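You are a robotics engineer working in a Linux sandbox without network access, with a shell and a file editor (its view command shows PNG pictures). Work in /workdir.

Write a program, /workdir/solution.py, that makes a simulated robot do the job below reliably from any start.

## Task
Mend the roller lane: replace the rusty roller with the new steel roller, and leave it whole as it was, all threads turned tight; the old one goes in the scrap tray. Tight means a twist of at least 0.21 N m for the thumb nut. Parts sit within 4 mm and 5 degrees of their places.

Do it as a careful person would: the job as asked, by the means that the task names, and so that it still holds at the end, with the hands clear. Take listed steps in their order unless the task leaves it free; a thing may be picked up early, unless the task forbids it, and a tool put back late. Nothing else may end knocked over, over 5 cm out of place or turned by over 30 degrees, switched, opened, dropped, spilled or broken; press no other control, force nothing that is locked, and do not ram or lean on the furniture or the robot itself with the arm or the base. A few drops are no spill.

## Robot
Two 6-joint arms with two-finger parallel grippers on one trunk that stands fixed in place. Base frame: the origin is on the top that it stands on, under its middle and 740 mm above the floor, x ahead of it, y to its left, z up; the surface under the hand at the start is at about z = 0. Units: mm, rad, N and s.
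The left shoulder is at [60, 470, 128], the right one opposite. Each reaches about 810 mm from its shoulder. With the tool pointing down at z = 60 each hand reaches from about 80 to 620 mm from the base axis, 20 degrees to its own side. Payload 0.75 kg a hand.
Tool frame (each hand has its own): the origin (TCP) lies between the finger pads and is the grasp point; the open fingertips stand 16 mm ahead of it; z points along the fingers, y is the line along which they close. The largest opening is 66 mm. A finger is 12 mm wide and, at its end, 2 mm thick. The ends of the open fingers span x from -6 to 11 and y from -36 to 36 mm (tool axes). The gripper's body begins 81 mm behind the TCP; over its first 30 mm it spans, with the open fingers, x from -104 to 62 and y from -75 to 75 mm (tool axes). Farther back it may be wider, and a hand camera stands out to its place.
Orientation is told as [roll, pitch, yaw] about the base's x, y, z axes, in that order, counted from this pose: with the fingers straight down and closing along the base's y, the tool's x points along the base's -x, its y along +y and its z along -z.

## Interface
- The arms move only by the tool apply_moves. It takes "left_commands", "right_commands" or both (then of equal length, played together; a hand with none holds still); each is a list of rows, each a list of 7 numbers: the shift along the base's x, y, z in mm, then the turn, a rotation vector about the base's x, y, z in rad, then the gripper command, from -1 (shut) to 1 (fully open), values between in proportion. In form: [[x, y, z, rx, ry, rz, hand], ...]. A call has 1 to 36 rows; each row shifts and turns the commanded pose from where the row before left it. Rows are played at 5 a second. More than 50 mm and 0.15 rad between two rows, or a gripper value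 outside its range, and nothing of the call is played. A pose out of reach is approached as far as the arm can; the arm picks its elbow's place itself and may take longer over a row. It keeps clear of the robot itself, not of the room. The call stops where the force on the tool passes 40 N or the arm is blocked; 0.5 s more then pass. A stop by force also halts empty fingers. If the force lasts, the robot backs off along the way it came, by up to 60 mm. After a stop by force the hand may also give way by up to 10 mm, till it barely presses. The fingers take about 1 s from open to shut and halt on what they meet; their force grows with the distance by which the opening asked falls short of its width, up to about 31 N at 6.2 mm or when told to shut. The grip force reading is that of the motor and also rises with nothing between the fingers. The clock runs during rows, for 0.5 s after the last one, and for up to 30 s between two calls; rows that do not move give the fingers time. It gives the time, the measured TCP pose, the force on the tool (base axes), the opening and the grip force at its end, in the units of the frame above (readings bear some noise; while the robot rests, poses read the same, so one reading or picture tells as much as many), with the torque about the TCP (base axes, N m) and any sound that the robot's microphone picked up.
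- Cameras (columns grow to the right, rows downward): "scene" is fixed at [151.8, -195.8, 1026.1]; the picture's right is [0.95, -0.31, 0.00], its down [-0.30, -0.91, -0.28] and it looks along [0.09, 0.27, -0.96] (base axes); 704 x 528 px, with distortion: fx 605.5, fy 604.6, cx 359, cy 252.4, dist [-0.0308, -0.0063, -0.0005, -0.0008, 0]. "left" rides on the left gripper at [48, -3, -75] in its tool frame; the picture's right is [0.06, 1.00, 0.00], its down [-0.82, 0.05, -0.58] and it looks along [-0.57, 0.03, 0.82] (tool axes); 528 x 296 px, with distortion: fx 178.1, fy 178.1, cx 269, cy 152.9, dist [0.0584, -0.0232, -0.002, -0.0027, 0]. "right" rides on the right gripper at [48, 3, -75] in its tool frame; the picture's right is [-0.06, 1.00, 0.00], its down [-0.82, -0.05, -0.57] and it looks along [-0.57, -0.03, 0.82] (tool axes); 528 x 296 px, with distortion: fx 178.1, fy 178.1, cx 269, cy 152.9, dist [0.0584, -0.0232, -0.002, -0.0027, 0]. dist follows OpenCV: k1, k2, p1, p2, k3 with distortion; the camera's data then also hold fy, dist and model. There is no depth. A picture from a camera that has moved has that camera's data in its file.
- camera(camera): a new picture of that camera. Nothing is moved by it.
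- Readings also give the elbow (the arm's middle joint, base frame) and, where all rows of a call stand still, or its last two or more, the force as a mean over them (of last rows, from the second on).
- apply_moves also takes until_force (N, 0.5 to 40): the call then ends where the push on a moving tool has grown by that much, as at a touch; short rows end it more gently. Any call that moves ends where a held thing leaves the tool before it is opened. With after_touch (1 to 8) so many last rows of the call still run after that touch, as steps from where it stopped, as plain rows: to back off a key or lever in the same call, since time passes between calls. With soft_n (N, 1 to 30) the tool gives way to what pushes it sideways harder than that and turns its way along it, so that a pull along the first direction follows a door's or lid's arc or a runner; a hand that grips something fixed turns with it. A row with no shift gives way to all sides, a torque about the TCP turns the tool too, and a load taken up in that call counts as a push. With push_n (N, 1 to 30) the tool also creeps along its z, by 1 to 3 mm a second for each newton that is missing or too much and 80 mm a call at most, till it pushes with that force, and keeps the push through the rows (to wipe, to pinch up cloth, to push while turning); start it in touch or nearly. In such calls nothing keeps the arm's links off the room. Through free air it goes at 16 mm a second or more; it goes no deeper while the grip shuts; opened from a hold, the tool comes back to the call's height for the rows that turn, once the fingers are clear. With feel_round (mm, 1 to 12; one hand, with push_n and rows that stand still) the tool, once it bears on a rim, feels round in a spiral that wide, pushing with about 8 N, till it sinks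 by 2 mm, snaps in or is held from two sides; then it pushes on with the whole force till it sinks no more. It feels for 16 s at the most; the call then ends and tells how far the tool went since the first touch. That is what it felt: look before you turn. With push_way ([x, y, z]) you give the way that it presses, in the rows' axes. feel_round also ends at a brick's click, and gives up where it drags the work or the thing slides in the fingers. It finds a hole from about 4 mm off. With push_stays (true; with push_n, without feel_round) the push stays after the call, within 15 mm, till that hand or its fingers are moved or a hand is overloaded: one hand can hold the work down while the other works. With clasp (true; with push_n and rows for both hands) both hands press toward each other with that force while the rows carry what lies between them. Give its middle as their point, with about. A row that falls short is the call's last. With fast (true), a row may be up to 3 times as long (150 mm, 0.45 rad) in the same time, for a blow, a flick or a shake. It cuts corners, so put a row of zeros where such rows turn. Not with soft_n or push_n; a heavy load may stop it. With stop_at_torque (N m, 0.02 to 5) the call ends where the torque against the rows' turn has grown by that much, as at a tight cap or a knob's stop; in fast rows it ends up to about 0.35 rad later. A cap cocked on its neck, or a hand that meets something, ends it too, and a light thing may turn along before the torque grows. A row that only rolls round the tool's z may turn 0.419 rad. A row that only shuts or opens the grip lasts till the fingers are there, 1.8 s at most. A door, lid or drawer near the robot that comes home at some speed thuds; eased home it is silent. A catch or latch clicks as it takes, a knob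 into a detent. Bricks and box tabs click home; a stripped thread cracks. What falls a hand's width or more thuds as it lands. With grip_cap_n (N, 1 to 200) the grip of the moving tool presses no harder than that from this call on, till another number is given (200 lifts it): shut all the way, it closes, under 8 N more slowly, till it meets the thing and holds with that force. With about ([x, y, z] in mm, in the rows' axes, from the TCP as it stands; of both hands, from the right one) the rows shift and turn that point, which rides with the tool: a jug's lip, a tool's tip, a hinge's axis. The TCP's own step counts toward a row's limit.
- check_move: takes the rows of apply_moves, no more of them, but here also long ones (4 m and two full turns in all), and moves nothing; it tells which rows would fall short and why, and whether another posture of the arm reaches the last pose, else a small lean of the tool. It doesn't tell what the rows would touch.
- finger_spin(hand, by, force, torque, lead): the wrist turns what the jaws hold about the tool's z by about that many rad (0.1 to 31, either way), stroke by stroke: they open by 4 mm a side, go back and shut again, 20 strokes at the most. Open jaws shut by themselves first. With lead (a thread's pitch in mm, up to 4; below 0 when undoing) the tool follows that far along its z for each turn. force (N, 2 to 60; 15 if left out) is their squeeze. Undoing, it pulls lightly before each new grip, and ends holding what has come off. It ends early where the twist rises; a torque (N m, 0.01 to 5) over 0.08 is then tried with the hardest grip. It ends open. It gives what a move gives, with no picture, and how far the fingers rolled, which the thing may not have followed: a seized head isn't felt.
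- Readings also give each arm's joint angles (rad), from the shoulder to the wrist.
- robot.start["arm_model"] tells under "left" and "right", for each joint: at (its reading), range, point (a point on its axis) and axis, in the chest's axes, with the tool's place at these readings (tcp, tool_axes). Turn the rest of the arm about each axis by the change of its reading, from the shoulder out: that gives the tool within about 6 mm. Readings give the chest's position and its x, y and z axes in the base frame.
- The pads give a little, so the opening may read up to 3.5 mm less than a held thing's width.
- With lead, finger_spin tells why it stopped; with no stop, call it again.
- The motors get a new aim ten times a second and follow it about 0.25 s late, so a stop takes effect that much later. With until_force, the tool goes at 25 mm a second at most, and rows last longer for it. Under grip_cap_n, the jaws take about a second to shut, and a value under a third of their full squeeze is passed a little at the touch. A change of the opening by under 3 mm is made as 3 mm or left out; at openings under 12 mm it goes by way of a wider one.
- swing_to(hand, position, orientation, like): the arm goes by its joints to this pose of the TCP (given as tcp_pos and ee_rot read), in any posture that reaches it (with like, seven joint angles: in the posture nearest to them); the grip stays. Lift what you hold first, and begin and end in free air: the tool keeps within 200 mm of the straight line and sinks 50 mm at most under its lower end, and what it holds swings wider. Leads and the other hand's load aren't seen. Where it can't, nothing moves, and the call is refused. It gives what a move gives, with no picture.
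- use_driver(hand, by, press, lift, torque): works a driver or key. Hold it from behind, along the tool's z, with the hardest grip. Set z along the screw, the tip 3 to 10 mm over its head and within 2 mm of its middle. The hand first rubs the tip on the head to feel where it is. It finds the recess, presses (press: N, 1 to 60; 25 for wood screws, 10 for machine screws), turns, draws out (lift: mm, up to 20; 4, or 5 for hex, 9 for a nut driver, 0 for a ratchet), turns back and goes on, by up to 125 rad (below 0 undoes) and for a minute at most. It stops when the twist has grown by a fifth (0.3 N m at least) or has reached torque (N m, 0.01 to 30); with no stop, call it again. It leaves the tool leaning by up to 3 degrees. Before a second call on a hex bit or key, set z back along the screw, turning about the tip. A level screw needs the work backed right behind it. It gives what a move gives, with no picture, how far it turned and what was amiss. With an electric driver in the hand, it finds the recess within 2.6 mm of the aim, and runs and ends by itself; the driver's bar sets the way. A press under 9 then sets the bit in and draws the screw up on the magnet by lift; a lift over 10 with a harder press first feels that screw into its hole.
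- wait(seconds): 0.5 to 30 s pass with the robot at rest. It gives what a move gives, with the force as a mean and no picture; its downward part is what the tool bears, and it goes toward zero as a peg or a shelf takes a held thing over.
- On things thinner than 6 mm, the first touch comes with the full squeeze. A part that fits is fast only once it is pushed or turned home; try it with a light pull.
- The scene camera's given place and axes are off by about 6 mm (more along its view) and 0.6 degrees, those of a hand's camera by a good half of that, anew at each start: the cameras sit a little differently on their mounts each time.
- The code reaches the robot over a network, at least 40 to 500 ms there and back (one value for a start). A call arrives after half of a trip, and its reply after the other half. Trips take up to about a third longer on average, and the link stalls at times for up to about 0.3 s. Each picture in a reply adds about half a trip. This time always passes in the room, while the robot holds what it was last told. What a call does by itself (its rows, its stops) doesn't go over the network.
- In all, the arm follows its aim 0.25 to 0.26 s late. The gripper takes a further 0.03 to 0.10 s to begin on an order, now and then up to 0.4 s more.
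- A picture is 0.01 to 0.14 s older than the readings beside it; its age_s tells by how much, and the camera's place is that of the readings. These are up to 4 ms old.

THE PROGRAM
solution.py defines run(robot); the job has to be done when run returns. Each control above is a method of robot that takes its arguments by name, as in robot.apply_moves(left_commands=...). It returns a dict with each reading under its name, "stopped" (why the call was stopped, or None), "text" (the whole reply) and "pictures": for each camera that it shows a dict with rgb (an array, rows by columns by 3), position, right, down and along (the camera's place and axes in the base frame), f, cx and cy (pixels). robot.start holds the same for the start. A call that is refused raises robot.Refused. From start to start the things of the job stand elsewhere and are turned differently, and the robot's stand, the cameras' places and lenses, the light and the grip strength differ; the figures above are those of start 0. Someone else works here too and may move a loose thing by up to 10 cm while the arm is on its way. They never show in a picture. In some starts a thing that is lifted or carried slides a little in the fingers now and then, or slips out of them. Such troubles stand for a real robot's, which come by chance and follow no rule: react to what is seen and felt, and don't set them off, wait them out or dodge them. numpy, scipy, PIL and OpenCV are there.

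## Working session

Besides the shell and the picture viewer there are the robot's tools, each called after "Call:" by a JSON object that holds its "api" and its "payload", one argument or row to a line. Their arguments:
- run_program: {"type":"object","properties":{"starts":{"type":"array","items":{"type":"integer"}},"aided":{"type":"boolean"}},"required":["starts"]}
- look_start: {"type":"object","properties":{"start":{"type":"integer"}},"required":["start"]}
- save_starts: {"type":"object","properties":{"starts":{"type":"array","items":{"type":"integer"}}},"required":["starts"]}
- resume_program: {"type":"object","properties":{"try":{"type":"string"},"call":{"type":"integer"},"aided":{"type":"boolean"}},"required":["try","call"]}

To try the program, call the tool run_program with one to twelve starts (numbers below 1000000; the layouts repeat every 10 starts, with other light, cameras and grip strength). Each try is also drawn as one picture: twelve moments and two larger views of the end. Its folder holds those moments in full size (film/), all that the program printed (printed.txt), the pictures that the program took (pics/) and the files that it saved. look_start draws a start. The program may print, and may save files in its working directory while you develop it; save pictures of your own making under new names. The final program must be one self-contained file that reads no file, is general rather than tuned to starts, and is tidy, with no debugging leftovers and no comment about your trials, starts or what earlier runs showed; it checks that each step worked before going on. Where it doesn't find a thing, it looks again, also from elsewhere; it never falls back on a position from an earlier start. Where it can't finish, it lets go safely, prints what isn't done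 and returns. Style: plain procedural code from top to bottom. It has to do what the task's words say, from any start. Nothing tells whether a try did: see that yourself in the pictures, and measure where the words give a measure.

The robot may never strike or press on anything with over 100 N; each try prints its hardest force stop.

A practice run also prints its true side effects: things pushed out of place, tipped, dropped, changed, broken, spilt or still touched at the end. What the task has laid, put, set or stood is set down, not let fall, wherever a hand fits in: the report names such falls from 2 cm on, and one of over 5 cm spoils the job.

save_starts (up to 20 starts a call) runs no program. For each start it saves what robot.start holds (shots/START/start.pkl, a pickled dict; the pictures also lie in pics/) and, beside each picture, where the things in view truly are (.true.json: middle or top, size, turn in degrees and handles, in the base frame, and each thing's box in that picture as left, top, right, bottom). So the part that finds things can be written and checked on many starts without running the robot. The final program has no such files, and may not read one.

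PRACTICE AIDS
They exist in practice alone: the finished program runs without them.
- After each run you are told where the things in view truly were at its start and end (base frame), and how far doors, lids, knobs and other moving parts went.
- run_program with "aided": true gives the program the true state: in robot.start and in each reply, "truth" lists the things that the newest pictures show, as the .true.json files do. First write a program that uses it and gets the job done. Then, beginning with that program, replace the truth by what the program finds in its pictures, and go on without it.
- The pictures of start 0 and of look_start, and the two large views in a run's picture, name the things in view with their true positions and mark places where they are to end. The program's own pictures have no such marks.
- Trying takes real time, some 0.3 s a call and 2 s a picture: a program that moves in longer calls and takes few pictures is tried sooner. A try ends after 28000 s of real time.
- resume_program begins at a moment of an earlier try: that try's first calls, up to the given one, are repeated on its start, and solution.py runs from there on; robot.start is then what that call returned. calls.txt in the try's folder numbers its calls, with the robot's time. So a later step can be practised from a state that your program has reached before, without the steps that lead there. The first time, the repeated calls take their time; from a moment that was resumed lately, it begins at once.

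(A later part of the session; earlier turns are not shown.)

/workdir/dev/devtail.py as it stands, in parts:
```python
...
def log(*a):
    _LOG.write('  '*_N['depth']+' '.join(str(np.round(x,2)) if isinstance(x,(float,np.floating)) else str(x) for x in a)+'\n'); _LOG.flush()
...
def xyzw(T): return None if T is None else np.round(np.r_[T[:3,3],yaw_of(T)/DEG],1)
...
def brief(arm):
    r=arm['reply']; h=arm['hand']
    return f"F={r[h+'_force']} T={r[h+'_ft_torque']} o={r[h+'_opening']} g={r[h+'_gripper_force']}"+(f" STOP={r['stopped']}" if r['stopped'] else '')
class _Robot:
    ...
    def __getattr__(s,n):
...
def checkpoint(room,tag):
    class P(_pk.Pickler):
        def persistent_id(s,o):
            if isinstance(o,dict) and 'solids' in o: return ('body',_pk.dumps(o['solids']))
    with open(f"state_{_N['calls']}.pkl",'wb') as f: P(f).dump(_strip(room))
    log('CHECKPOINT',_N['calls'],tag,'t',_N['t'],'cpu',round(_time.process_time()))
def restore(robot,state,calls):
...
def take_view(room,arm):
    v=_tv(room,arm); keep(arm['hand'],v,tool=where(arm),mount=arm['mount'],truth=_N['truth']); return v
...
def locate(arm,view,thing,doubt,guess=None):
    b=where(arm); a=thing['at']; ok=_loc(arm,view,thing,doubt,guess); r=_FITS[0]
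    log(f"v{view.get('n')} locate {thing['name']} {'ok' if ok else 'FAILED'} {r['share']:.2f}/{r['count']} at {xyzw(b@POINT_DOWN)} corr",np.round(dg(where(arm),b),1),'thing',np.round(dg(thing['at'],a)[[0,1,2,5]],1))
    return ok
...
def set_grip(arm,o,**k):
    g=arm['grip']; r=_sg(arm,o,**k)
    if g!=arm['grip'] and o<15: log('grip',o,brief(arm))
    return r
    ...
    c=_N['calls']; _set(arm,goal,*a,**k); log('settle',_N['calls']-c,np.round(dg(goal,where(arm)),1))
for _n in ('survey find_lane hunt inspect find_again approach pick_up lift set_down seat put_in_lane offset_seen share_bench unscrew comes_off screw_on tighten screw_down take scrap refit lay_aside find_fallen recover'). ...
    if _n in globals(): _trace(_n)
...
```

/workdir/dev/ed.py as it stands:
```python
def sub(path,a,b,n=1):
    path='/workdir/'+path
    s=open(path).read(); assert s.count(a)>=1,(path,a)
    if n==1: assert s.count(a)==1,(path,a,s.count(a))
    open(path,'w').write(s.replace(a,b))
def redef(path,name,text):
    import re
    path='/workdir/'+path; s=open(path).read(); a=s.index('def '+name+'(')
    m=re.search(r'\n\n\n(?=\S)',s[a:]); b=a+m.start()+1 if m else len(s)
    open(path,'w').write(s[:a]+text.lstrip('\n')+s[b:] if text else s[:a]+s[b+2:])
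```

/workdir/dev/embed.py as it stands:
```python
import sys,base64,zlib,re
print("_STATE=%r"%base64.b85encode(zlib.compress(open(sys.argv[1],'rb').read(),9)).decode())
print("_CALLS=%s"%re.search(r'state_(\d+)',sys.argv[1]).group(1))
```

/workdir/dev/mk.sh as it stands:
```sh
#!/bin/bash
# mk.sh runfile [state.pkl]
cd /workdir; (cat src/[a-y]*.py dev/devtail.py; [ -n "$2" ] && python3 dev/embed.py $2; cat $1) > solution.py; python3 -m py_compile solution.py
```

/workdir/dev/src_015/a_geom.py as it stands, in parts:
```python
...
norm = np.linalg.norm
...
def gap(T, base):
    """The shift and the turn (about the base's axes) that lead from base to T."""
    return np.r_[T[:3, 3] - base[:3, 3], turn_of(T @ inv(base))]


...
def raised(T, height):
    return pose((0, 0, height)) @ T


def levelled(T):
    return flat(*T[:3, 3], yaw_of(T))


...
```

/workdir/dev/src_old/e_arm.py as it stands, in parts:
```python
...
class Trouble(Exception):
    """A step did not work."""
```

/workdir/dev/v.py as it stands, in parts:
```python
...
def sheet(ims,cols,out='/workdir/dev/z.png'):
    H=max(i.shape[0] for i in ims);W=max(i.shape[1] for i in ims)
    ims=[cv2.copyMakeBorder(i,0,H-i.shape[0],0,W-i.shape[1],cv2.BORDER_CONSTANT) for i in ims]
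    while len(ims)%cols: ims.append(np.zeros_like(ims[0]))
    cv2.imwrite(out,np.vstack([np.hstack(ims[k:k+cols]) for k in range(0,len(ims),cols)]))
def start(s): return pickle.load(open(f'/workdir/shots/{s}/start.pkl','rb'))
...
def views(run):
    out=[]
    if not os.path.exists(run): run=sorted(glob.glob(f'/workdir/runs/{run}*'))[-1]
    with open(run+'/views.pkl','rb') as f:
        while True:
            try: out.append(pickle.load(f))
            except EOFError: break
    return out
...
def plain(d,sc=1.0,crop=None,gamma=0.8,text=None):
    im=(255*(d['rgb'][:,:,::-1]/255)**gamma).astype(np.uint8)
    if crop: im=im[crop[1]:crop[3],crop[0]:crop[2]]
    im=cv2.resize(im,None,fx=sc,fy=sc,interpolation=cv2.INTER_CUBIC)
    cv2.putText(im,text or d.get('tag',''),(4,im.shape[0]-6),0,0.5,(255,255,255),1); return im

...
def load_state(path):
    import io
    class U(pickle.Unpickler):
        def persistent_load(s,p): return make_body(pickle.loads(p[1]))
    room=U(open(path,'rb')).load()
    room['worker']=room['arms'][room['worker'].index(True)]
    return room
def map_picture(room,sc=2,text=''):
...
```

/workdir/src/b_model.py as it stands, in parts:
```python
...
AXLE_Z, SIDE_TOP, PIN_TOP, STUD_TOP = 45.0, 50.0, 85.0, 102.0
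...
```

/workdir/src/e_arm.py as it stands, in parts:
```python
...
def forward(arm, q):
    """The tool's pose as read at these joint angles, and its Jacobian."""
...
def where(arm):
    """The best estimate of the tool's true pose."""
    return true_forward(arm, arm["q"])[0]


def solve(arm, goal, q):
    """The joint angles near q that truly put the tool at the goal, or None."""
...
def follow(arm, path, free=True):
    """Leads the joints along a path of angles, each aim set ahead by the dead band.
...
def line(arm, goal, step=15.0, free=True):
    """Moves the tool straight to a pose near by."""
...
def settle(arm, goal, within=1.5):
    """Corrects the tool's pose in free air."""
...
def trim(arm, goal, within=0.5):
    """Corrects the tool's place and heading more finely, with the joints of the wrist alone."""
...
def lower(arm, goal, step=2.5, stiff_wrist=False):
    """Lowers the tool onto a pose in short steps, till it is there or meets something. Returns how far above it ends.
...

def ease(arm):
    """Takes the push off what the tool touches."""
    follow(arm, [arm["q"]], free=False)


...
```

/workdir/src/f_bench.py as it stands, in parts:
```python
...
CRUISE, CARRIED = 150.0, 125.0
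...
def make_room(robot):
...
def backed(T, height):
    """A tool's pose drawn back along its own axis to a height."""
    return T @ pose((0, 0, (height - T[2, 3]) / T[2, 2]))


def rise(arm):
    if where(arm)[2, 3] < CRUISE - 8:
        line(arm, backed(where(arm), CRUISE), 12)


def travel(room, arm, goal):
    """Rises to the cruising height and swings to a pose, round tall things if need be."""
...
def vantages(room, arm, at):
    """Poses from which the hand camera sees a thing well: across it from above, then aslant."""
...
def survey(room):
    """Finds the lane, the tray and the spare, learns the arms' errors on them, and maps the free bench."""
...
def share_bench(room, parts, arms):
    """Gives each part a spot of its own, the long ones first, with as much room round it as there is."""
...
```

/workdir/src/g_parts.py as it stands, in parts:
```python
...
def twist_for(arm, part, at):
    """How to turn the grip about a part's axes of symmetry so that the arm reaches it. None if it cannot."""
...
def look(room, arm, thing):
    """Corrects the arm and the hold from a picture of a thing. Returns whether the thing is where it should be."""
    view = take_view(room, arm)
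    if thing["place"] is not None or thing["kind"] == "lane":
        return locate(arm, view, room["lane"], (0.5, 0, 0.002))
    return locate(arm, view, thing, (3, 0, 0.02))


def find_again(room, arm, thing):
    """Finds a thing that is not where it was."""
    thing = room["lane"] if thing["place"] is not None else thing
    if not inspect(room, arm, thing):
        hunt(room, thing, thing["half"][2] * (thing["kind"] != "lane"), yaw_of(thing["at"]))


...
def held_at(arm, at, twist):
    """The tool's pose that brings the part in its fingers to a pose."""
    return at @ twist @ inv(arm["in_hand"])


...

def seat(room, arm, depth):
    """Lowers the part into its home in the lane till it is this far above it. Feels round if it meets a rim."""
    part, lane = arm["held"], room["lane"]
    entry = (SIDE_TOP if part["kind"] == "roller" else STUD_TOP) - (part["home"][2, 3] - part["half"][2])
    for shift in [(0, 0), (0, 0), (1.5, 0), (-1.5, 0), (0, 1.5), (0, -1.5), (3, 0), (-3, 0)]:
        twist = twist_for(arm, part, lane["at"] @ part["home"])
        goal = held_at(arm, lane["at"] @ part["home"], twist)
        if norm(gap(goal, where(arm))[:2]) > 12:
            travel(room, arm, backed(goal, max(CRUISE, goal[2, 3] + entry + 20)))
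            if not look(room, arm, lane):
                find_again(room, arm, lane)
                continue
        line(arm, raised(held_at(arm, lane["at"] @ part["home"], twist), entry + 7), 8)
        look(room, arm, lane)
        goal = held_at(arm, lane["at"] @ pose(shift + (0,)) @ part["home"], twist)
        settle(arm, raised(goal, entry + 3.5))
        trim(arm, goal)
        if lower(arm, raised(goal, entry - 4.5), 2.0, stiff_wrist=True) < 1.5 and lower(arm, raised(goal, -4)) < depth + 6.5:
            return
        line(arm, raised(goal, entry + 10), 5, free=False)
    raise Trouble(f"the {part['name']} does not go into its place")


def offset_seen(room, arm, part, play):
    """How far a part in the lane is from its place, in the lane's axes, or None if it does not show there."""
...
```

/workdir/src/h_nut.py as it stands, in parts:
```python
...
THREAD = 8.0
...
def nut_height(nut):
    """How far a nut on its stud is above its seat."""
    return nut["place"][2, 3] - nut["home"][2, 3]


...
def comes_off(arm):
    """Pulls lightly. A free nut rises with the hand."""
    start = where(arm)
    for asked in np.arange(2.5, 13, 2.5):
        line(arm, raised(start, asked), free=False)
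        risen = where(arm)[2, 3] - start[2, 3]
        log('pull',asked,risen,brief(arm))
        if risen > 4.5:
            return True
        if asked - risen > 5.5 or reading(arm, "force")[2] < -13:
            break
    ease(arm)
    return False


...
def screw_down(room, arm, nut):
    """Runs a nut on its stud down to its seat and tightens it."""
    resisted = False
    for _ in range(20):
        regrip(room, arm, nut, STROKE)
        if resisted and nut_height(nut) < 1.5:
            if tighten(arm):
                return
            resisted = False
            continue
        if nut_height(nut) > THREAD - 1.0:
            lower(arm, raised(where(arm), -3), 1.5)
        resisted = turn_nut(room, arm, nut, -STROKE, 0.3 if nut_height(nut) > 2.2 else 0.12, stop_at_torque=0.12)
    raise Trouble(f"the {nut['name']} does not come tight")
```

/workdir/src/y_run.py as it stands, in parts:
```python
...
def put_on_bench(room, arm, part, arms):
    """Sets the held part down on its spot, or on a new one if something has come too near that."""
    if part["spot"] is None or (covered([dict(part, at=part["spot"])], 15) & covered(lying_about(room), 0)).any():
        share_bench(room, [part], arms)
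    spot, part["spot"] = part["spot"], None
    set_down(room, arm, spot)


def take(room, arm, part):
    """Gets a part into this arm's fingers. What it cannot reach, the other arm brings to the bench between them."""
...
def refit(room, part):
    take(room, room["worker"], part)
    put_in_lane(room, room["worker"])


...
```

View /workdir/dev/z.png

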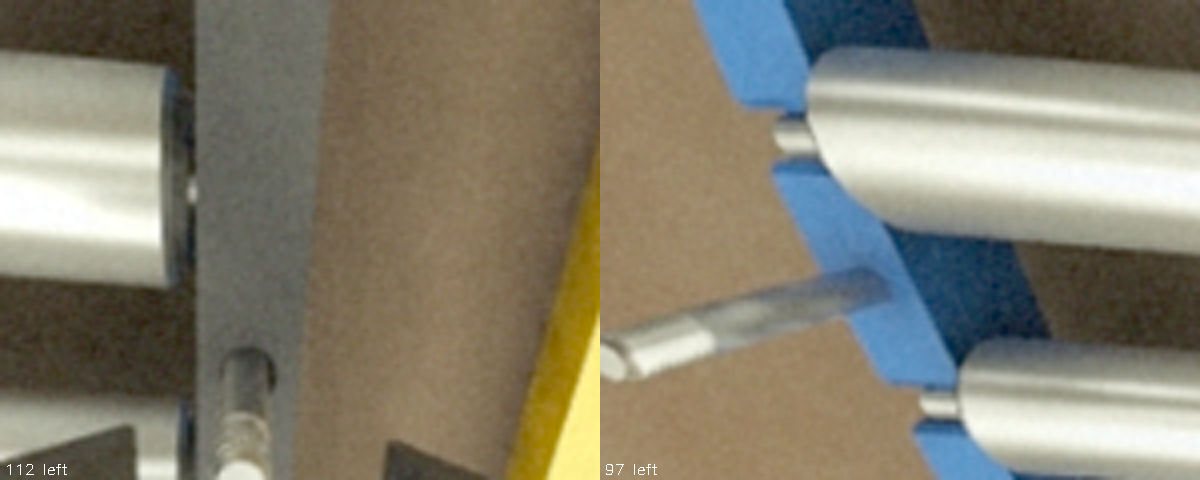

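```bash
cd /workdir; cat > dev/t.py <<'E'
exec(open('/workdir/dev/v.py').read())
ims=[]
for r,f in (('019_start14','state_32.pkl'),('019_start13',None)):
    f=f or sorted([os.path.basename(x) for x in glob.glob(f'/workdir/runs/{r}/state_*.pkl')],key=lambda s:int(s[6:-4]))[0]
    room=load_state(f'/workdir/runs/{r}/{f}')
    im=map_picture(room,3,r); ims.append(im[180:560,330:830].copy())
    print(room['rusty']['spot'])
V=views('019_start14')
ims.append(plain([v for v in V if 'scene' in v['tag']][1],0.72))
sheet(ims,3)
E
python3 dev/t.py
```

```text
None
[[  1.   0.   0. 280.]
 [  0.   1.   0.   0.]
 [  0.   0.   1.  16.]
 [  0.   0.   0.   1.]]
```

View /workdir/dev/z.png

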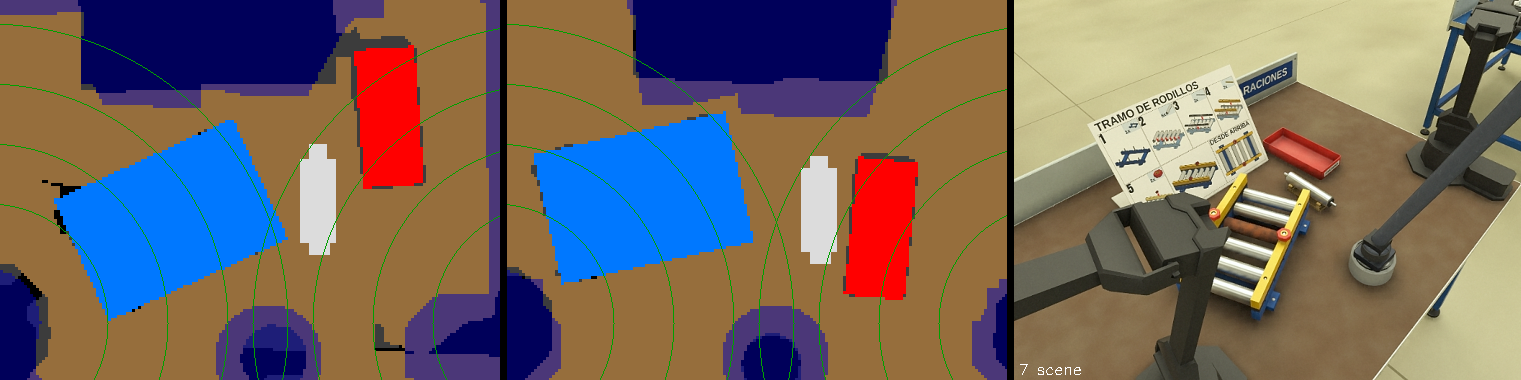

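```bash
cd /workdir; cp -r src src_019; cat > dev/e1.py <<'E'
exec(open('/workdir/dev/ed.py').read())
sub('src/e_arm.py','''def ease(arm):''','''def wiggle(arm, goal, size):
    """Keeps the push, while the wrist leads the tool once round the goal's axis and twists it to and fro."""
    J = forward(arm, arm["q"])[1][[0, 1, 5], 3:]
    miss = gap(goal, where(arm))[[0, 1, 5]]
    angles = np.linspace(0, 2 * np.pi, 14)
    offsets = np.vstack([size * np.c_[np.cos(angles), np.sin(angles), np.sin(3 * angles) / 150], np.zeros(3)])
    push = (arm["aim"] - arm["lead"])[:3]
    follow(arm, [np.r_[push, arm["q"][3:] + np.linalg.solve(J, miss + offset)] for offset in offsets], free=False)


def work_down(arm, goal, height):
    """Lowers the tool to a height above its goal, feeling round whatever is in the way. Returns whether it got there."""
    size, lowest = 0.0, np.inf
    while size < 3:
        left = lower(arm, raised(goal, -4)) - 4
        if left < height + 2.5:
            return True
        size, lowest = 0.8 if left < lowest - 3 else size + 0.8, min(left, lowest)
        wiggle(arm, goal, size)
    return False


def ease(arm):''')
redef('src/g_parts.py','seat','''
def seat(room, arm, depth):
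    """Lowers the part into its home in the lane, till it is this far above it."""
    part, lane = arm["held"], room["lane"]
    entry = (SIDE_TOP if part["kind"] == "roller" else STUD_TOP) - (part["home"][2, 3] - part["half"][2])
    for _ in range(4):
        twist = twist_for(arm, part, lane["at"] @ part["home"])
        goal = held_at(arm, lane["at"] @ part["home"], twist)
        if norm(gap(goal, where(arm))[:2]) > 12:
            travel(room, arm, backed(goal, max(CRUISE, goal[2, 3] + entry + 20)))
            if not look(room, arm, lane):
                find_again(room, arm, lane)
                continue
        line(arm, raised(held_at(arm, lane["at"] @ part["home"], twist), entry + 7), 8)
        look(room, arm, lane)
        goal = held_at(arm, lane["at"] @ part["home"], twist)
        settle(arm, raised(goal, entry + 3.5))
        trim(arm, goal)
        lower(arm, raised(goal, entry - 4.5), 2.0, stiff_wrist=True)
        if work_down(arm, goal, depth):
            return
        line(arm, raised(goal, entry + 10), 5, free=False)
    raise Trouble(f"the {part['name']} does not go into its place")
''')
sub('src/h_nut.py',"        log('pull',asked,risen,brief(arm))\n","")
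sub('src/h_nut.py','if resisted and nut_height(nut) < 1.5:','if resisted and nut_height(nut) < THREAD / 2:')
sub('dev/devtail.py','screw_on tighten','screw_on work_down wiggle tighten')
E
python3 dev/e1.py; cat > dev/x12.py <<'E'
def run(robot):
    robot=_Robot(robot); room=restore(robot,_STATE,_CALLS); arm=room['worker']
    for bar in room['stacks'][0][:0:-1]+room['stacks'][1][:0:-1]:
        refit(room,bar)
E
dev/mk.sh dev/x12.py runs/019_start16/state_545.pkl
```

```text
(no output)
```

Call:
{"api": "resume_program", "payload": {
  "try": "019_start16",
  "call": 545,
  "aided": true
}}

```text
start 16: the program ran to its end; ended at 1111 s after 203 calls; force stops 0; side effects: none; picture: runs/020_start16/film.png
truly, at the start (base frame, mm): roller lane frame middle [280.0, 237.0, 51.0], turned -100.0 degrees; steel roller middle [303.0, 373.0, 45.0], turned -100.0 degrees; steel roller middle [294.0, 319.0, 45.0], turned -100.0 degrees; steel roller middle [284.0, 264.0, 45.0], turned -100.0 degrees; steel roller middle [355.0, -76.0, 30.0], turned -90.0 degrees; steel roller middle [265.0, 156.0, 45.0], turned -100.0 degrees; steel roller middle [256.0, 102.0, 45.0], turned -100.0 degrees; keeper bar middle [195.0, 252.0, 56.0], turned -100.0 degrees; guide rail middle [195.0, 252.0, 75.0], turned -100.0 degrees; keeper bar middle [364.0, 222.0, 56.0], turned -100.0 degrees; guide rail middle [364.0, 222.0, 75.0], turned -100.0 degrees; thumb nut middle [195.0, 252.0, 96.0], turned -100.0 degrees; thumb nut middle [364.0, 222.0, 96.0], turned -100.0 degrees; rusty roller middle [275.0, 210.0, 45.0], turned -100.0 degrees; scrap tray top [423.0, -192.0, 4.0], turned -94.0 degrees; roller lane leaflet middle [623.0, 103.0, 133.0], turned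 -94.0 degrees
truly, at the end (base frame, mm): roller lane frame middle [280.0, 237.0, 51.0], turned -100.0 degrees; steel roller middle [303.0, 372.0, 45.0], turned -100.0 degrees; steel roller middle [294.0, 318.0, 45.0], turned -100.0 degrees; steel roller middle [284.0, 264.0, 45.0], turned -100.0 degrees; steel roller middle [276.0, 210.0, 45.0], turned 80.0 degrees; steel roller middle [265.0, 155.0, 45.0], turned -100.0 degrees; steel roller middle [256.0, 101.0, 45.0], turned -100.0 degrees; keeper bar middle [196.0, 251.0, 56.0], turned -100.0 degrees; guide rail middle [196.0, 251.0, 75.0], turned -100.0 degrees; keeper bar middle [364.0, 222.0, 56.0], turned -100.0 degrees; guide rail middle [364.0, 223.0, 75.0], turned -100.0 degrees; thumb nut middle [90.0, 157.0, 8.0], turned 24.0 degrees; thumb nut middle [338.0, 456.0, 8.0], turned 86.0 degrees; rusty roller middle [424.0, -196.0, 20.0], turned 85.0 degrees; scrap tray top [423.0, -192.0, 4.0], turned -94.0 degrees; roller lane leaflet middle [623.0, 103.0, 133.0], turned -94.0 degrees
```

```bash
cd /workdir/runs; d=$(ls -d 020*); awk '/seat left/{g=1} /^refit/{g=0} g' $d/log.txt | grep -v "settle\|locate\|offset_seen" | awk '/lower/&&NF>9{print $1,$2,"...",$(NF-3),$(NF-2),$(NF-1),$NF; next} {print}' | cut -c1-150
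```

```text
    seat left 0.0 [c560]
      v4 hold ok 0.90/139 [-0.8  0.   0.9 -0.   0.2  0. ]
      v5 hold ok 0.89/134 [-0.8  0.1  0.9  0.   0.2  0. ]
      lower 5.1(0.6,-0.2):-0 3.1(1.2,-0.3):-1 2.5(0.8,-0.4):1 -0.2(1.0,-0.4):0
      work_down left [373.2 222.8  69.4  80.3] 0.0 [c575]
        lower 49.0(1.3,-0.9):-1 47.7(0.9,-1.1):1 46.9(1.0,-0.8):2 45.6(1.0,-0.9):3 42.8(1.2,-0.9):3 42.4(1.2,-0.9):8 42.3(1.2,-0.9):15
        wiggle left [373.2 222.8  69.4  80.3] 0.8 [c582]
lower 36.3(0.4,-0.6):1 ... 8.4(0.7,-0.8):1 5.7(0.7,-0.6):2 4.4(0.7,-0.9):5 4.4(0.7,-0.9):10
       -> True
     -> [-0.39  0.03  0.56 -0.   -0.   -0.  ]
    seat left 0.0 [c615]
      v11 hold ok 0.97/156 [-0.7  0.   0.3  0.1 -0.3 -0.3]
      v12 hold ok 0.97/156 [-0.6  0.   0.3  0.1 -0.3 -0.3]
      lower 5.1(0.1,-0.4):3 1.4(-0.3,1.0):-2 0.8(-0.2,1.0):1 0.4(0.1,0.8):2
      work_down left [373.2 222.4  84.8  80. ] 0.0 [c625]
lower 34.6(0.7,0.2):-1 ... 10.0(1.0,0.2):1 7.6(1.1,0.4):3 5.4(0.8,0.7):3 4.9(0.9,0.8):9
       -> True
     -> [-1.11 -0.    0.68  0.    0.   -0.  ]
    seat left 0.0 [c658]
      v18 hold ok 0.92/144 [-0.2  0.  -0.8  0.1 -0.  -0. ]
      v19 hold ok 0.93/140 [-0.2  0.  -0.8  0.1 -0.  -0. ]
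      lower 5.5(1.4,-0.8):0 5.0(2.0,-1.1):1 4.5(1.9,-1.0):4 4.5(1.9,-1.0):9
      work_down left [204.8 251.   67.7  80.2] 0.0 [c674]
        lower 56.1(1.7,-1.3):2 56.1(1.6,-1.4):14
        wiggle left [204.8 251.   67.7  80.2] 0.8 [c676]
lower 53.9(-1.0,-0.6):-6 ... 7.4(-0.5,-0.7):2 5.6(-0.3,-0.6):2 4.1(-0.5,-0.6):11 4.0(-0.5,-0.6):18
       -> True
     -> [ 0.05 -0.05  0.17  0.   -0.   -0.  ]
    seat left 0.0 [c716]
      v25 hold ok 1.00/156 [-0.8  0.   0.4  0.1 -0.3 -0.4]
      v26 hold ok 1.00/153 [-0.7  0.   0.4  0.1 -0.2 -0.4]
      lower 5.7(0.2,-0.1):2 2.8(0.2,-0.1):1 1.0(-0.1,0.4):0 -0.1(-0.3,0.7):1
      work_down left [204.9 251.5  84.8  79.9] 0.0 [c727]
        lower 37.7(0.3,-0.2):0 35.5(0.3,-0.1):3 33.1(0.1,-0.1):3 30.9(0.0,-0.1):4 30.6(0.0,-0.1):10
        wiggle left [204.9 251.5  84.8  79.9] 0.8 [c732]
lower 26.3(0.3,0.2):4 ... 8.6(0.1,0.2):3 7.1(-0.0,0.3):4 4.7(-0.0,0.2):6 4.5(-0.0,0.2):14
       -> True
     -> [-0.36 -0.01  0.5  -0.    0.   -0.  ]
```

```bash
cd /workdir; cat >> dev/devtail.py <<'E'
# ---- practice drops: open the fingers after so many rows of a carry
_DROP={'rows':None,'room':None}
def _dropping(s,**k):
    room=_DROP['room']; key=[n for n in k if n.endswith('_commands')][0]
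    arm=room and [a for a in room['arms'] if a['hand']==key[:-9]][0]
    send_=_Robot.__getattr__(s,'apply_moves')
    if not arm or not arm['held'] or _DROP['rows'] is None: return send_(**k)
    rows=k[key]
    if len(rows)<=_DROP['rows']: _DROP['rows']-=len(rows); return send_(**k)
    n=_DROP['rows']; _DROP['rows']=None
    wide=2*(arm['held']['width']+22)/66-1
    rows=[r[:6]+[wide if i>=n else r[6]] for i,r in enumerate(rows[:min(n+3,36)])]
    send_(**{key:rows}); r=send_(**{key:[[0]*6+[-1]]}); r['stopped']='practice drop'
    log('DROP',arm['held']['name'],r[arm['hand']+'_tcp_pos'],'opening',r[arm['hand']+'_opening'])
    return r
_Robot.apply_moves=_dropping
def near_truth(robot,name):
    return [(t['centre'],t['yaw'],t['tilt']) for t in robot.camera(camera='scene').get('truth',[]) if t['name'] in name and 'centre' in t]
E
cat > dev/x13.py <<'E'
def run(robot):
    robot=_Robot(robot); room=make_room(robot); _DROP['room']=room
    rng=np.random.default_rng(int(abs(robot.start['left_tcp_pos'][0])*10))
    survey(room); worker=room['worker']; stacks=room['stacks']
    share_bench(room,stacks[0]+stacks[1],[worker])
    for part in stacks[0]+stacks[1]+[room['rusty'],room['spare']]:
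        try:
            take(room,worker,part)
            _DROP['rows']=int(rng.integers(0,14))
            if part is room['spare']: seat(room,worker,0)
            else: put_on_bench(room,worker,part,[worker])
            log('NO DROP')
        except (Trouble,robot.Refused) as e:
            log('EXC',e)
            if 'slipped' not in str(e):
                for a in room['arms']:
                    a['held']=None; set_grip(a,60); rise(a)
                continue
            arm=[a for a in room['arms'] if a['held']][0]
            part['at']=levelled(where(arm)@arm['in_hand']); part['spot']=None; arm['held']=None
            set_grip(arm,66); first=_N['views']
            for vantage in vantages(room,arm,part['at']):
                travel(room,arm,vantage); v=take_view(room,arm); locate(arm,v,room['lane'],(0.5,0,0.002))
            name=part['name'].replace('far ','').replace('near ','').replace('new','steel')
            tr=[(t['centre'],t['yaw'],t['tilt']) for t in _N['truth'] if t['name']==name and 'centre' in t]
            room['dropped']=(part['name'],first,_N['views']); checkpoint(room,'dropped')
            log('FALLEN',part['name'],xyzw(part['at']),'views',first,_N['views'],tr)
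            part['at']=None
E
dev/mk.sh dev/x13.py
```

```text
(no output)
```

Call:
{"api": "run_program", "payload": {
  "starts": [0,1,2,3,5,6,7,8],
  "aided": true
}}

```text
start 0: the program ran to its end; ended at 743 s after 505 calls; force stops 0; side effects: none; picture: runs/021_start0/film.png
truly, at the start (base frame, mm): roller lane frame middle [199.0, 149.0, 51.0], turned -91.0 degrees; steel roller middle [203.0, 286.0, 45.0], turned -91.0 degrees; steel roller middle [201.0, 231.0, 45.0], turned -91.0 degrees; steel roller middle [200.0, 176.0, 45.0], turned -91.0 degrees; steel roller middle [355.0, -76.0, 30.0], turned -90.0 degrees; steel roller middle [197.0, 66.0, 45.0], turned -91.0 degrees; steel roller middle [196.0, 11.0, 45.0], turned -91.0 degrees; keeper bar middle [114.0, 151.0, 56.0], turned -91.0 degrees; guide rail middle [114.0, 151.0, 75.0], turned -91.0 degrees; keeper bar middle [285.0, 146.0, 56.0], turned -91.0 degrees; guide rail middle [285.0, 146.0, 75.0], turned -91.0 degrees; thumb nut middle [114.0, 151.0, 96.0], turned -91.0 degrees; thumb nut middle [285.0, 146.0, 96.0], turned -91.0 degrees; rusty roller middle [199.0, 121.0, 45.0], turned -91.0 degrees; scrap tray top [351.0, -203.0, 4.0], turned -105.0 degrees; scrap tray middle [351.0, -203.0, 18.0], turned -105.0 degrees
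truly, at the end (base frame, mm):

start 1: the program ran to its end; ended at 662 s after 426 calls; force stops 0; side effects: none; picture: runs/021_start1/film.png
truly, at the start (base frame, mm): roller lane frame middle [297.0, 263.0, 51.0], turned -111.0 degrees; steel roller middle [346.0, 392.0, 45.0], turned -111.0 degrees; steel roller middle [327.0, 340.0, 45.0], turned -111.0 degrees; steel roller middle [307.0, 289.0, 45.0], turned -111.0 degrees; steel roller middle [355.0, -76.0, 30.0], turned -90.0 degrees; steel roller middle [268.0, 186.0, 45.0], turned -111.0 degrees; steel roller middle [248.0, 135.0, 45.0], turned -111.0 degrees; keeper bar middle [217.0, 294.0, 56.0], turned -111.0 degrees; guide rail middle [217.0, 294.0, 75.0], turned -111.0 degrees; keeper bar middle [377.0, 233.0, 56.0], turned -111.0 degrees; guide rail middle [377.0, 233.0, 75.0], turned -111.0 degrees; thumb nut middle [217.0, 294.0, 96.0], turned -111.0 degrees; thumb nut middle [377.0, 233.0, 96.0], turned -111.0 degrees; rusty roller middle [287.0, 238.0, 45.0], turned -111.0 degrees; scrap tray top [412.0, -179.0, 4.0], turned -83.0 degrees; scrap tray middle [412.0, -179.0, 18.0], turned -83.0 degrees
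truly, at the end (base frame, mm): roller lane frame middle [297.0, 263.0, 51.0], turned -111.0 degrees; steel roller middle [347.0, 392.0, 45.0], turned -111.0 degrees; steel roller middle [327.0, 341.0, 45.0], turned -111.0 degrees; steel roller middle [307.0, 289.0, 45.0], turned -111.0 degrees; steel roller middle [229.0, 16.0, 16.0], turned -39.0 degrees; steel roller middle [268.0, 187.0, 45.0], turned -111.0 degrees; steel roller middle [247.0, 134.0, 45.0], turned -111.0 degrees; keeper bar middle [217.0, 294.0, 70.0], turned -111.0 degrees; guide rail middle [132.0, 330.0, 13.0], turned -113.0 degrees; keeper bar middle [534.0, 354.0, 6.0], turned -78.0 degrees; guide rail middle [426.0, 204.0, 13.0], turned -110.0 degrees; thumb nut middle [351.0, 305.0, 8.0], turned -81.0 degrees; thumb nut middle [309.0, 197.0, 16.0], turned 166.0 degrees; rusty roller middle [299.0, 156.0, 72.0], turned -107.0 degrees; scrap tray top [412.0, -179.0, 4.0], turned -83.0 degrees

start 2: the program ran to its end; ended at 651 s after 431 calls; force stops 0; side effects: lane nut1 on the floor; lane rusty was dropped, not set down; lane roller3 was dropped, not set down; lane keeper1 was dropped, not set down; lane keeper0 was dropped, not set down; lane guide1 was dropped, not set down; picture: runs/021_start2/film.png
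truly, at the start (base frame, mm): roller lane frame middle [335.0, 227.0, 51.0], turned -95.0 degrees; steel roller middle [347.0, 364.0, 45.0], turned -95.0 degrees; steel roller middle [342.0, 309.0, 45.0], turned -95.0 degrees; steel roller middle [338.0, 254.0, 45.0], turned -95.0 degrees; steel roller middle [355.0, -76.0, 30.0], turned -90.0 degrees; steel roller middle [328.0, 145.0, 45.0], turned -95.0 degrees; steel roller middle [323.0, 90.0, 45.0], turned -95.0 degrees; keeper bar middle [250.0, 234.0, 56.0], turned -95.0 degrees; guide rail middle [250.0, 234.0, 75.0], turned -95.0 degrees; keeper bar middle [420.0, 220.0, 56.0], turned -95.0 degrees; guide rail middle [420.0, 220.0, 75.0], turned -95.0 degrees; thumb nut middle [250.0, 234.0, 96.0], turned -95.0 degrees; thumb nut middle [420.0, 220.0, 96.0], turned -95.0 degrees; rusty roller middle [333.0, 200.0, 45.0], turned -95.0 degrees; scrap tray top [467.0, -214.0, 4.0], turned -96.0 degrees; roller lane leaflet middle [608.0, 169.0, 133.0], turned -87.0 degrees
truly, at the end (base frame, mm): roller lane frame middle [335.0, 227.0, 51.0], turned -95.0 degrees; steel roller middle [347.0, 365.0, 45.0], turned -95.0 degrees; steel roller middle [342.0, 310.0, 45.0], turned -95.0 degrees; steel roller middle [338.0, 255.0, 45.0], turned -95.0 degrees; steel roller middle [376.0, -32.0, 21.0], turned -57.0 degrees; steel roller middle [328.0, 144.0, 45.0], turned -95.0 degrees; steel roller middle [323.0, 91.0, 45.0], turned -95.0 degrees; keeper bar middle [500.0, 379.0, 11.0], turned -88.0 degrees; guide rail middle [219.0, 230.0, 26.0], turned -97.0 degrees; keeper bar middle [429.0, 467.0, 6.0], turned -72.0 degrees; guide rail middle [185.0, 143.0, 13.0], turned -97.0 degrees; thumb nut middle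 [225.0, 207.0, 10.0], turned -56.0 degrees; rusty roller middle [25.0, 319.0, 16.0], turned 120.0 degrees; scrap tray top [467.0, -214.0, 4.0], turned -96.0 degrees; roller lane leaflet middle [611.0, 169.0, 133.0], turned -88.0 degrees; scrap tray middle [467.0, -214.0, 18.0], turned -96.0 degrees

start 3: the program ran to its end; ended at 634 s after 404 calls; force stops 0; side effects: none; picture: runs/021_start3/film.png
truly, at the start (base frame, mm): roller lane frame middle [275.0, 218.0, 51.0], turned -77.0 degrees; steel roller middle [245.0, 352.0, 45.0], turned -77.0 degrees; steel roller middle [257.0, 298.0, 45.0], turned -77.0 degrees; steel roller middle [269.0, 245.0, 45.0], turned -77.0 degrees; steel roller middle [255.0, -76.0, 30.0], turned -90.0 degrees; steel roller middle [294.0, 138.0, 45.0], turned -77.0 degrees; steel roller middle [306.0, 84.0, 45.0], turned -77.0 degrees; keeper bar middle [192.0, 199.0, 56.0], turned -77.0 degrees; guide rail middle [192.0, 199.0, 75.0], turned -77.0 degrees; keeper bar middle [359.0, 237.0, 56.0], turned -77.0 degrees; guide rail middle [359.0, 237.0, 75.0], turned -77.0 degrees; thumb nut middle [192.0, 199.0, 96.0], turned -77.0 degrees; thumb nut middle [359.0, 237.0, 96.0], turned -77.0 degrees; rusty roller middle [281.0, 191.0, 45.0], turned -77.0 degrees; scrap tray top [223.0, -178.0, 4.0], turned -95.0 degrees; scrap tray middle [223.0, -178.0, 18.0], turned -95.0 degrees
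truly, at the end (base frame, mm): roller lane frame middle [275.0, 218.0, 51.0], turned -77.0 degrees; steel roller middle [245.0, 352.0, 45.0], turned -77.0 degrees; steel roller middle [257.0, 298.0, 45.0], turned -77.0 degrees; steel roller middle [269.0, 244.0, 45.0], turned -77.0 degrees; steel roller middle [261.0, -34.0, 25.0], turned -46.0 degrees; steel roller middle [294.0, 137.0, 45.0], turned -77.0 degrees; steel roller middle [306.0, 83.0, 45.0], turned -77.0 degrees; keeper bar middle [250.0, 236.0, 67.0], turned -63.0 degrees; guide rail middle [290.0, 260.0, 70.0], turned -62.0 degrees; keeper bar middle [358.0, 238.0, 56.0], turned -77.0 degrees; guide rail middle [450.0, 406.0, 9.0], turned -81.0 degrees; thumb nut middle [75.0, 283.0, 8.0], turned 174.0 degrees; rusty roller middle [282.0, 191.0, 45.0], turned -77.0 degrees; scrap tray top [223.0, -178.0, 4.0], turned -95.0 degrees; scrap tray middle [223.0, -178.0, 18.0], turned -95.0 degrees; roller lane leaflet middle [565.0, 26.0, 133.0], turned -92.0 degrees

start 5: the program crashed; ended at 194 s after 76 calls; force stops 0; side effects: none; picture: runs/021_start5/film.png
truly, at the start (base frame, mm): roller lane frame middle [295.0, 213.0, 51.0], turned -74.0 degrees; steel roller middle [257.0, 345.0, 45.0], turned -74.0 degrees; steel roller middle [272.0, 292.0, 45.0], turned -74.0 degrees; steel roller middle [288.0, 240.0, 45.0], turned -74.0 degrees; steel roller middle [255.0, -76.0, 30.0], turned -90.0 degrees; steel roller middle [318.0, 134.0, 45.0], turned -74.0 degrees; steel roller middle [333.0, 81.0, 45.0], turned -74.0 degrees; keeper bar middle [213.0, 190.0, 56.0], turned -74.0 degrees; guide rail middle [213.0, 190.0, 75.0], turned -74.0 degrees; keeper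 bar middle [377.0, 237.0, 56.0], turned -74.0 degrees; guide rail middle [377.0, 237.0, 75.0], turned -74.0 degrees; thumb nut middle [213.0, 190.0, 96.0], turned -74.0 degrees; thumb nut middle [377.0, 237.0, 96.0], turned -74.0 degrees; rusty roller middle [303.0, 187.0, 45.0], turned -74.0 degrees; scrap tray top [146.0, -214.0, 4.0], turned -73.0 degrees; roller lane leaflet middle [576.0, 112.0, 133.0], turned -87.0 degrees
truly, at the end (base frame, mm): roller lane frame middle [295.0, 213.0, 51.0], turned -74.0 degrees; steel roller middle [257.0, 345.0, 45.0], turned -74.0 degrees; steel roller middle [272.0, 292.0, 45.0], turned -74.0 degrees; steel roller middle [288.0, 240.0, 45.0], turned -74.0 degrees; steel roller middle [255.0, -76.0, 30.0], turned -90.0 degrees; steel roller middle [318.0, 134.0, 45.0], turned -74.0 degrees; steel roller middle [333.0, 81.0, 45.0], turned -74.0 degrees; keeper bar middle [213.0, 190.0, 56.0], turned -74.0 degrees; guide rail middle [213.0, 190.0, 75.0], turned -74.0 degrees; keeper bar middle [377.0, 237.0, 56.0], turned -74.0 degrees; guide rail middle [377.0, 237.0, 75.0], turned -74.0 degrees; thumb nut middle [213.0, 190.0, 96.0], turned -74.0 degrees; thumb nut middle [377.0, 237.0, 96.0], turned -74.0 degrees; rusty roller middle [303.0, 187.0, 45.0], turned -74.0 degrees; scrap tray top [146.0, -214.0, 4.0], turned -73.0 degrees
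Traceback (most recent call last):
  File "solution.py", line 1668, in run
    survey(room); worker=room['worker']; stacks=room['stacks']
    ~~~~~~^^^^^^
  File "solution.py", line 1584, in g
    try: r=f(*a,**k)
           ~^^^^^^^^
  File "solution.py", line 1103, in survey
    hunt(room, room["spare"], 30.0)
    ~~~~^^^^^^^^^^^^^^^^^^^^^^^^^^^
  File "solution.py", line 1584, in g
    try: r=f(*a,**k)
           ~^^^^^^^^
  File "solution.py", line 1057, in hunt
    raise Trouble(f"the {thing['name']} cannot be found")
<run_path>.Trouble: the new roller cannot be found

start 6: the program ran to its end; ended at 816 s after 453 calls; force stops 1, the hardest at 40 N; side effects: none; picture: runs/021_start6/film.png
truly, at the start (base frame, mm): roller lane frame middle [280.0, 237.0, 51.0], turned -100.0 degrees; steel roller middle [303.0, 373.0, 45.0], turned -100.0 degrees; steel roller middle [294.0, 319.0, 45.0], turned -100.0 degrees; steel roller middle [284.0, 264.0, 45.0], turned -100.0 degrees; steel roller middle [355.0, -76.0, 30.0], turned -90.0 degrees; steel roller middle [265.0, 156.0, 45.0], turned -100.0 degrees; steel roller middle [256.0, 102.0, 45.0], turned -100.0 degrees; keeper bar middle [195.0, 252.0, 56.0], turned -100.0 degrees; guide rail middle [195.0, 252.0, 75.0], turned -100.0 degrees; keeper bar middle [364.0, 222.0, 56.0], turned -100.0 degrees; guide rail middle [364.0, 222.0, 75.0], turned -100.0 degrees; thumb nut middle [195.0, 252.0, 96.0], turned -100.0 degrees; thumb nut middle [364.0, 222.0, 96.0], turned -100.0 degrees; rusty roller middle [275.0, 210.0, 45.0], turned -100.0 degrees; scrap tray top [423.0, -192.0, 4.0], turned -94.0 degrees; scrap tray middle [423.0, -192.0, 18.0], turned -94.0 degrees
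truly, at the end (base frame, mm): roller lane frame middle [280.0, 237.0, 51.0], turned -100.0 degrees; steel roller middle [303.0, 373.0, 45.0], turned -100.0 degrees; steel roller middle [294.0, 319.0, 45.0], turned -100.0 degrees; steel roller middle [284.0, 264.0, 45.0], turned -100.0 degrees; steel roller middle [54.0, -294.0, 16.0], turned -116.0 degrees; steel roller middle [265.0, 155.0, 45.0], turned -100.0 degrees; steel roller middle [256.0, 101.0, 45.0], turned -100.0 degrees; keeper bar middle [225.0, 182.0, 67.0], turned -77.0 degrees; guide rail middle [268.0, 188.0, 70.0], turned -85.0 degrees; keeper bar middle [326.0, 518.0, 38.0], turned -90.0 degrees; guide rail middle [472.0, 324.0, 13.0], turned -89.0 degrees; thumb nut middle [147.0, 296.0, 8.0], turned 0.0 degrees; thumb nut middle [515.0, 309.0, 8.0], turned 52.0 degrees; rusty roller middle [275.0, 210.0, 45.0], turned -100.0 degrees; scrap tray top [423.0, -192.0, 4.0], turned -94.0 degrees

start 7: the program ran to its end; ended at 634 s after 362 calls; force stops 1, the hardest at 47 N; side effects: none; picture: runs/021_start7/film.png
truly, at the start (base frame, mm): roller lane frame middle [234.0, 192.0, 51.0], turned -89.0 degrees; steel roller middle [232.0, 330.0, 45.0], turned -89.0 degrees; steel roller middle [233.0, 275.0, 45.0], turned -89.0 degrees; steel roller middle [234.0, 220.0, 45.0], turned -89.0 degrees; steel roller middle [355.0, -76.0, 30.0], turned -90.0 degrees; steel roller middle [236.0, 110.0, 45.0], turned -89.0 degrees; steel roller middle [237.0, 55.0, 45.0], turned -89.0 degrees; keeper bar middle [149.0, 191.0, 56.0], turned -89.0 degrees; guide rail middle [149.0, 191.0, 75.0], turned -89.0 degrees; keeper bar middle [320.0, 194.0, 56.0], turned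 -89.0 degrees; guide rail middle [320.0, 194.0, 75.0], turned -89.0 degrees; thumb nut middle [149.0, 191.0, 96.0], turned -89.0 degrees; thumb nut middle [320.0, 194.0, 96.0], turned -89.0 degrees; rusty roller middle [235.0, 165.0, 45.0], turned -89.0 degrees; scrap tray top [342.0, -186.0, 4.0], turned -85.0 degrees; roller lane leaflet middle [665.0, 225.0, 133.0], turned -87.0 degrees
truly, at the end (base frame, mm): roller lane frame middle [234.0, 192.0, 51.0], turned -89.0 degrees; steel roller middle [232.0, 330.0, 45.0], turned -89.0 degrees; steel roller middle [233.0, 274.0, 45.0], turned -89.0 degrees; steel roller middle [234.0, 220.0, 45.0], turned -89.0 degrees; steel roller middle [370.0, -38.0, 22.0], turned -58.0 degrees; steel roller middle [236.0, 109.0, 45.0], turned -89.0 degrees; steel roller middle [237.0, 54.0, 45.0], turned -89.0 degrees; keeper bar middle [255.0, 275.0, 67.0], turned -93.0 degrees; guide rail middle [297.0, 285.0, 70.0], turned -97.0 degrees; keeper bar middle [323.0, 191.0, 107.0], turned -90.0 degrees; guide rail middle [447.0, 246.0, 13.0], turned -83.0 degrees; thumb nut middle [170.0, 135.0, 59.0], turned -89.0 degrees; rusty roller middle [235.0, 164.0, 45.0], turned -89.0 degrees; scrap tray top [342.0, -186.0, 4.0], turned -85.0 degrees; scrap tray middle [342.0, -186.0, 18.0], turned -85.0 degrees; roller lane leaflet middle [665.0, 225.0, 133.0], turned -87.0 degrees

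start 8: the program ran to its end; ended at 558 s after 365 calls; force stops 1, the hardest at 46 N; side effects: lane rusty was dropped, not set down; picture: runs/021_start8/film.png
truly, at the start (base frame, mm): roller lane frame middle [287.0, 287.0, 51.0], turned -94.0 degrees; steel roller middle [296.0, 424.0, 45.0], turned -94.0 degrees; steel roller middle [292.0, 369.0, 45.0], turned -94.0 degrees; steel roller middle [289.0, 314.0, 45.0], turned -94.0 degrees; steel roller middle [255.0, -76.0, 30.0], turned -90.0 degrees; steel roller middle [281.0, 204.0, 45.0], turned -94.0 degrees; steel roller middle [278.0, 149.0, 45.0], turned -94.0 degrees; keeper bar middle [201.0, 292.0, 56.0], turned -94.0 degrees; guide rail middle [201.0, 292.0, 75.0], turned -94.0 degrees; keeper bar middle [372.0, 281.0, 56.0], turned -94.0 degrees; guide rail middle [372.0, 281.0, 75.0], turned -94.0 degrees; thumb nut middle [201.0, 292.0, 96.0], turned -94.0 degrees; thumb nut middle [372.0, 281.0, 96.0], turned -94.0 degrees; rusty roller middle [285.0, 259.0, 45.0], turned -94.0 degrees; scrap tray top [277.0, -169.0, 4.0], turned -86.0 degrees; scrap tray middle [277.0, -169.0, 18.0], turned -86.0 degrees
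truly, at the end (base frame, mm): roller lane frame middle [287.0, 287.0, 51.0], turned -94.0 degrees; steel roller middle [296.0, 423.0, 45.0], turned -94.0 degrees; steel roller middle [292.0, 368.0, 45.0], turned -94.0 degrees; steel roller middle [289.0, 314.0, 45.0], turned -94.0 degrees; steel roller middle [303.0, 19.0, 16.0], turned -34.0 degrees; steel roller middle [281.0, 204.0, 45.0], turned -94.0 degrees; steel roller middle [278.0, 149.0, 45.0], turned -94.0 degrees; keeper bar middle [201.0, 293.0, 56.0], turned -94.0 degrees; guide rail middle [202.0, 293.0, 75.0], turned -93.0 degrees; keeper bar middle [100.0, 132.0, 6.0], turned -90.0 degrees; guide rail middle [441.0, 298.0, 9.0], turned -103.0 degrees; thumb nut middle [201.0, 292.0, 104.0], turned -153.0 degrees; thumb nut middle [402.0, 289.0, 8.0], turned -22.0 degrees; rusty roller middle [126.0, 135.0, 16.0], turned 1.0 degrees; scrap tray top [277.0, -169.0, 4.0], turned -86.0 degrees; roller lane leaflet middle [569.0, 84.0, 133.0], turned -85.0 degrees
```

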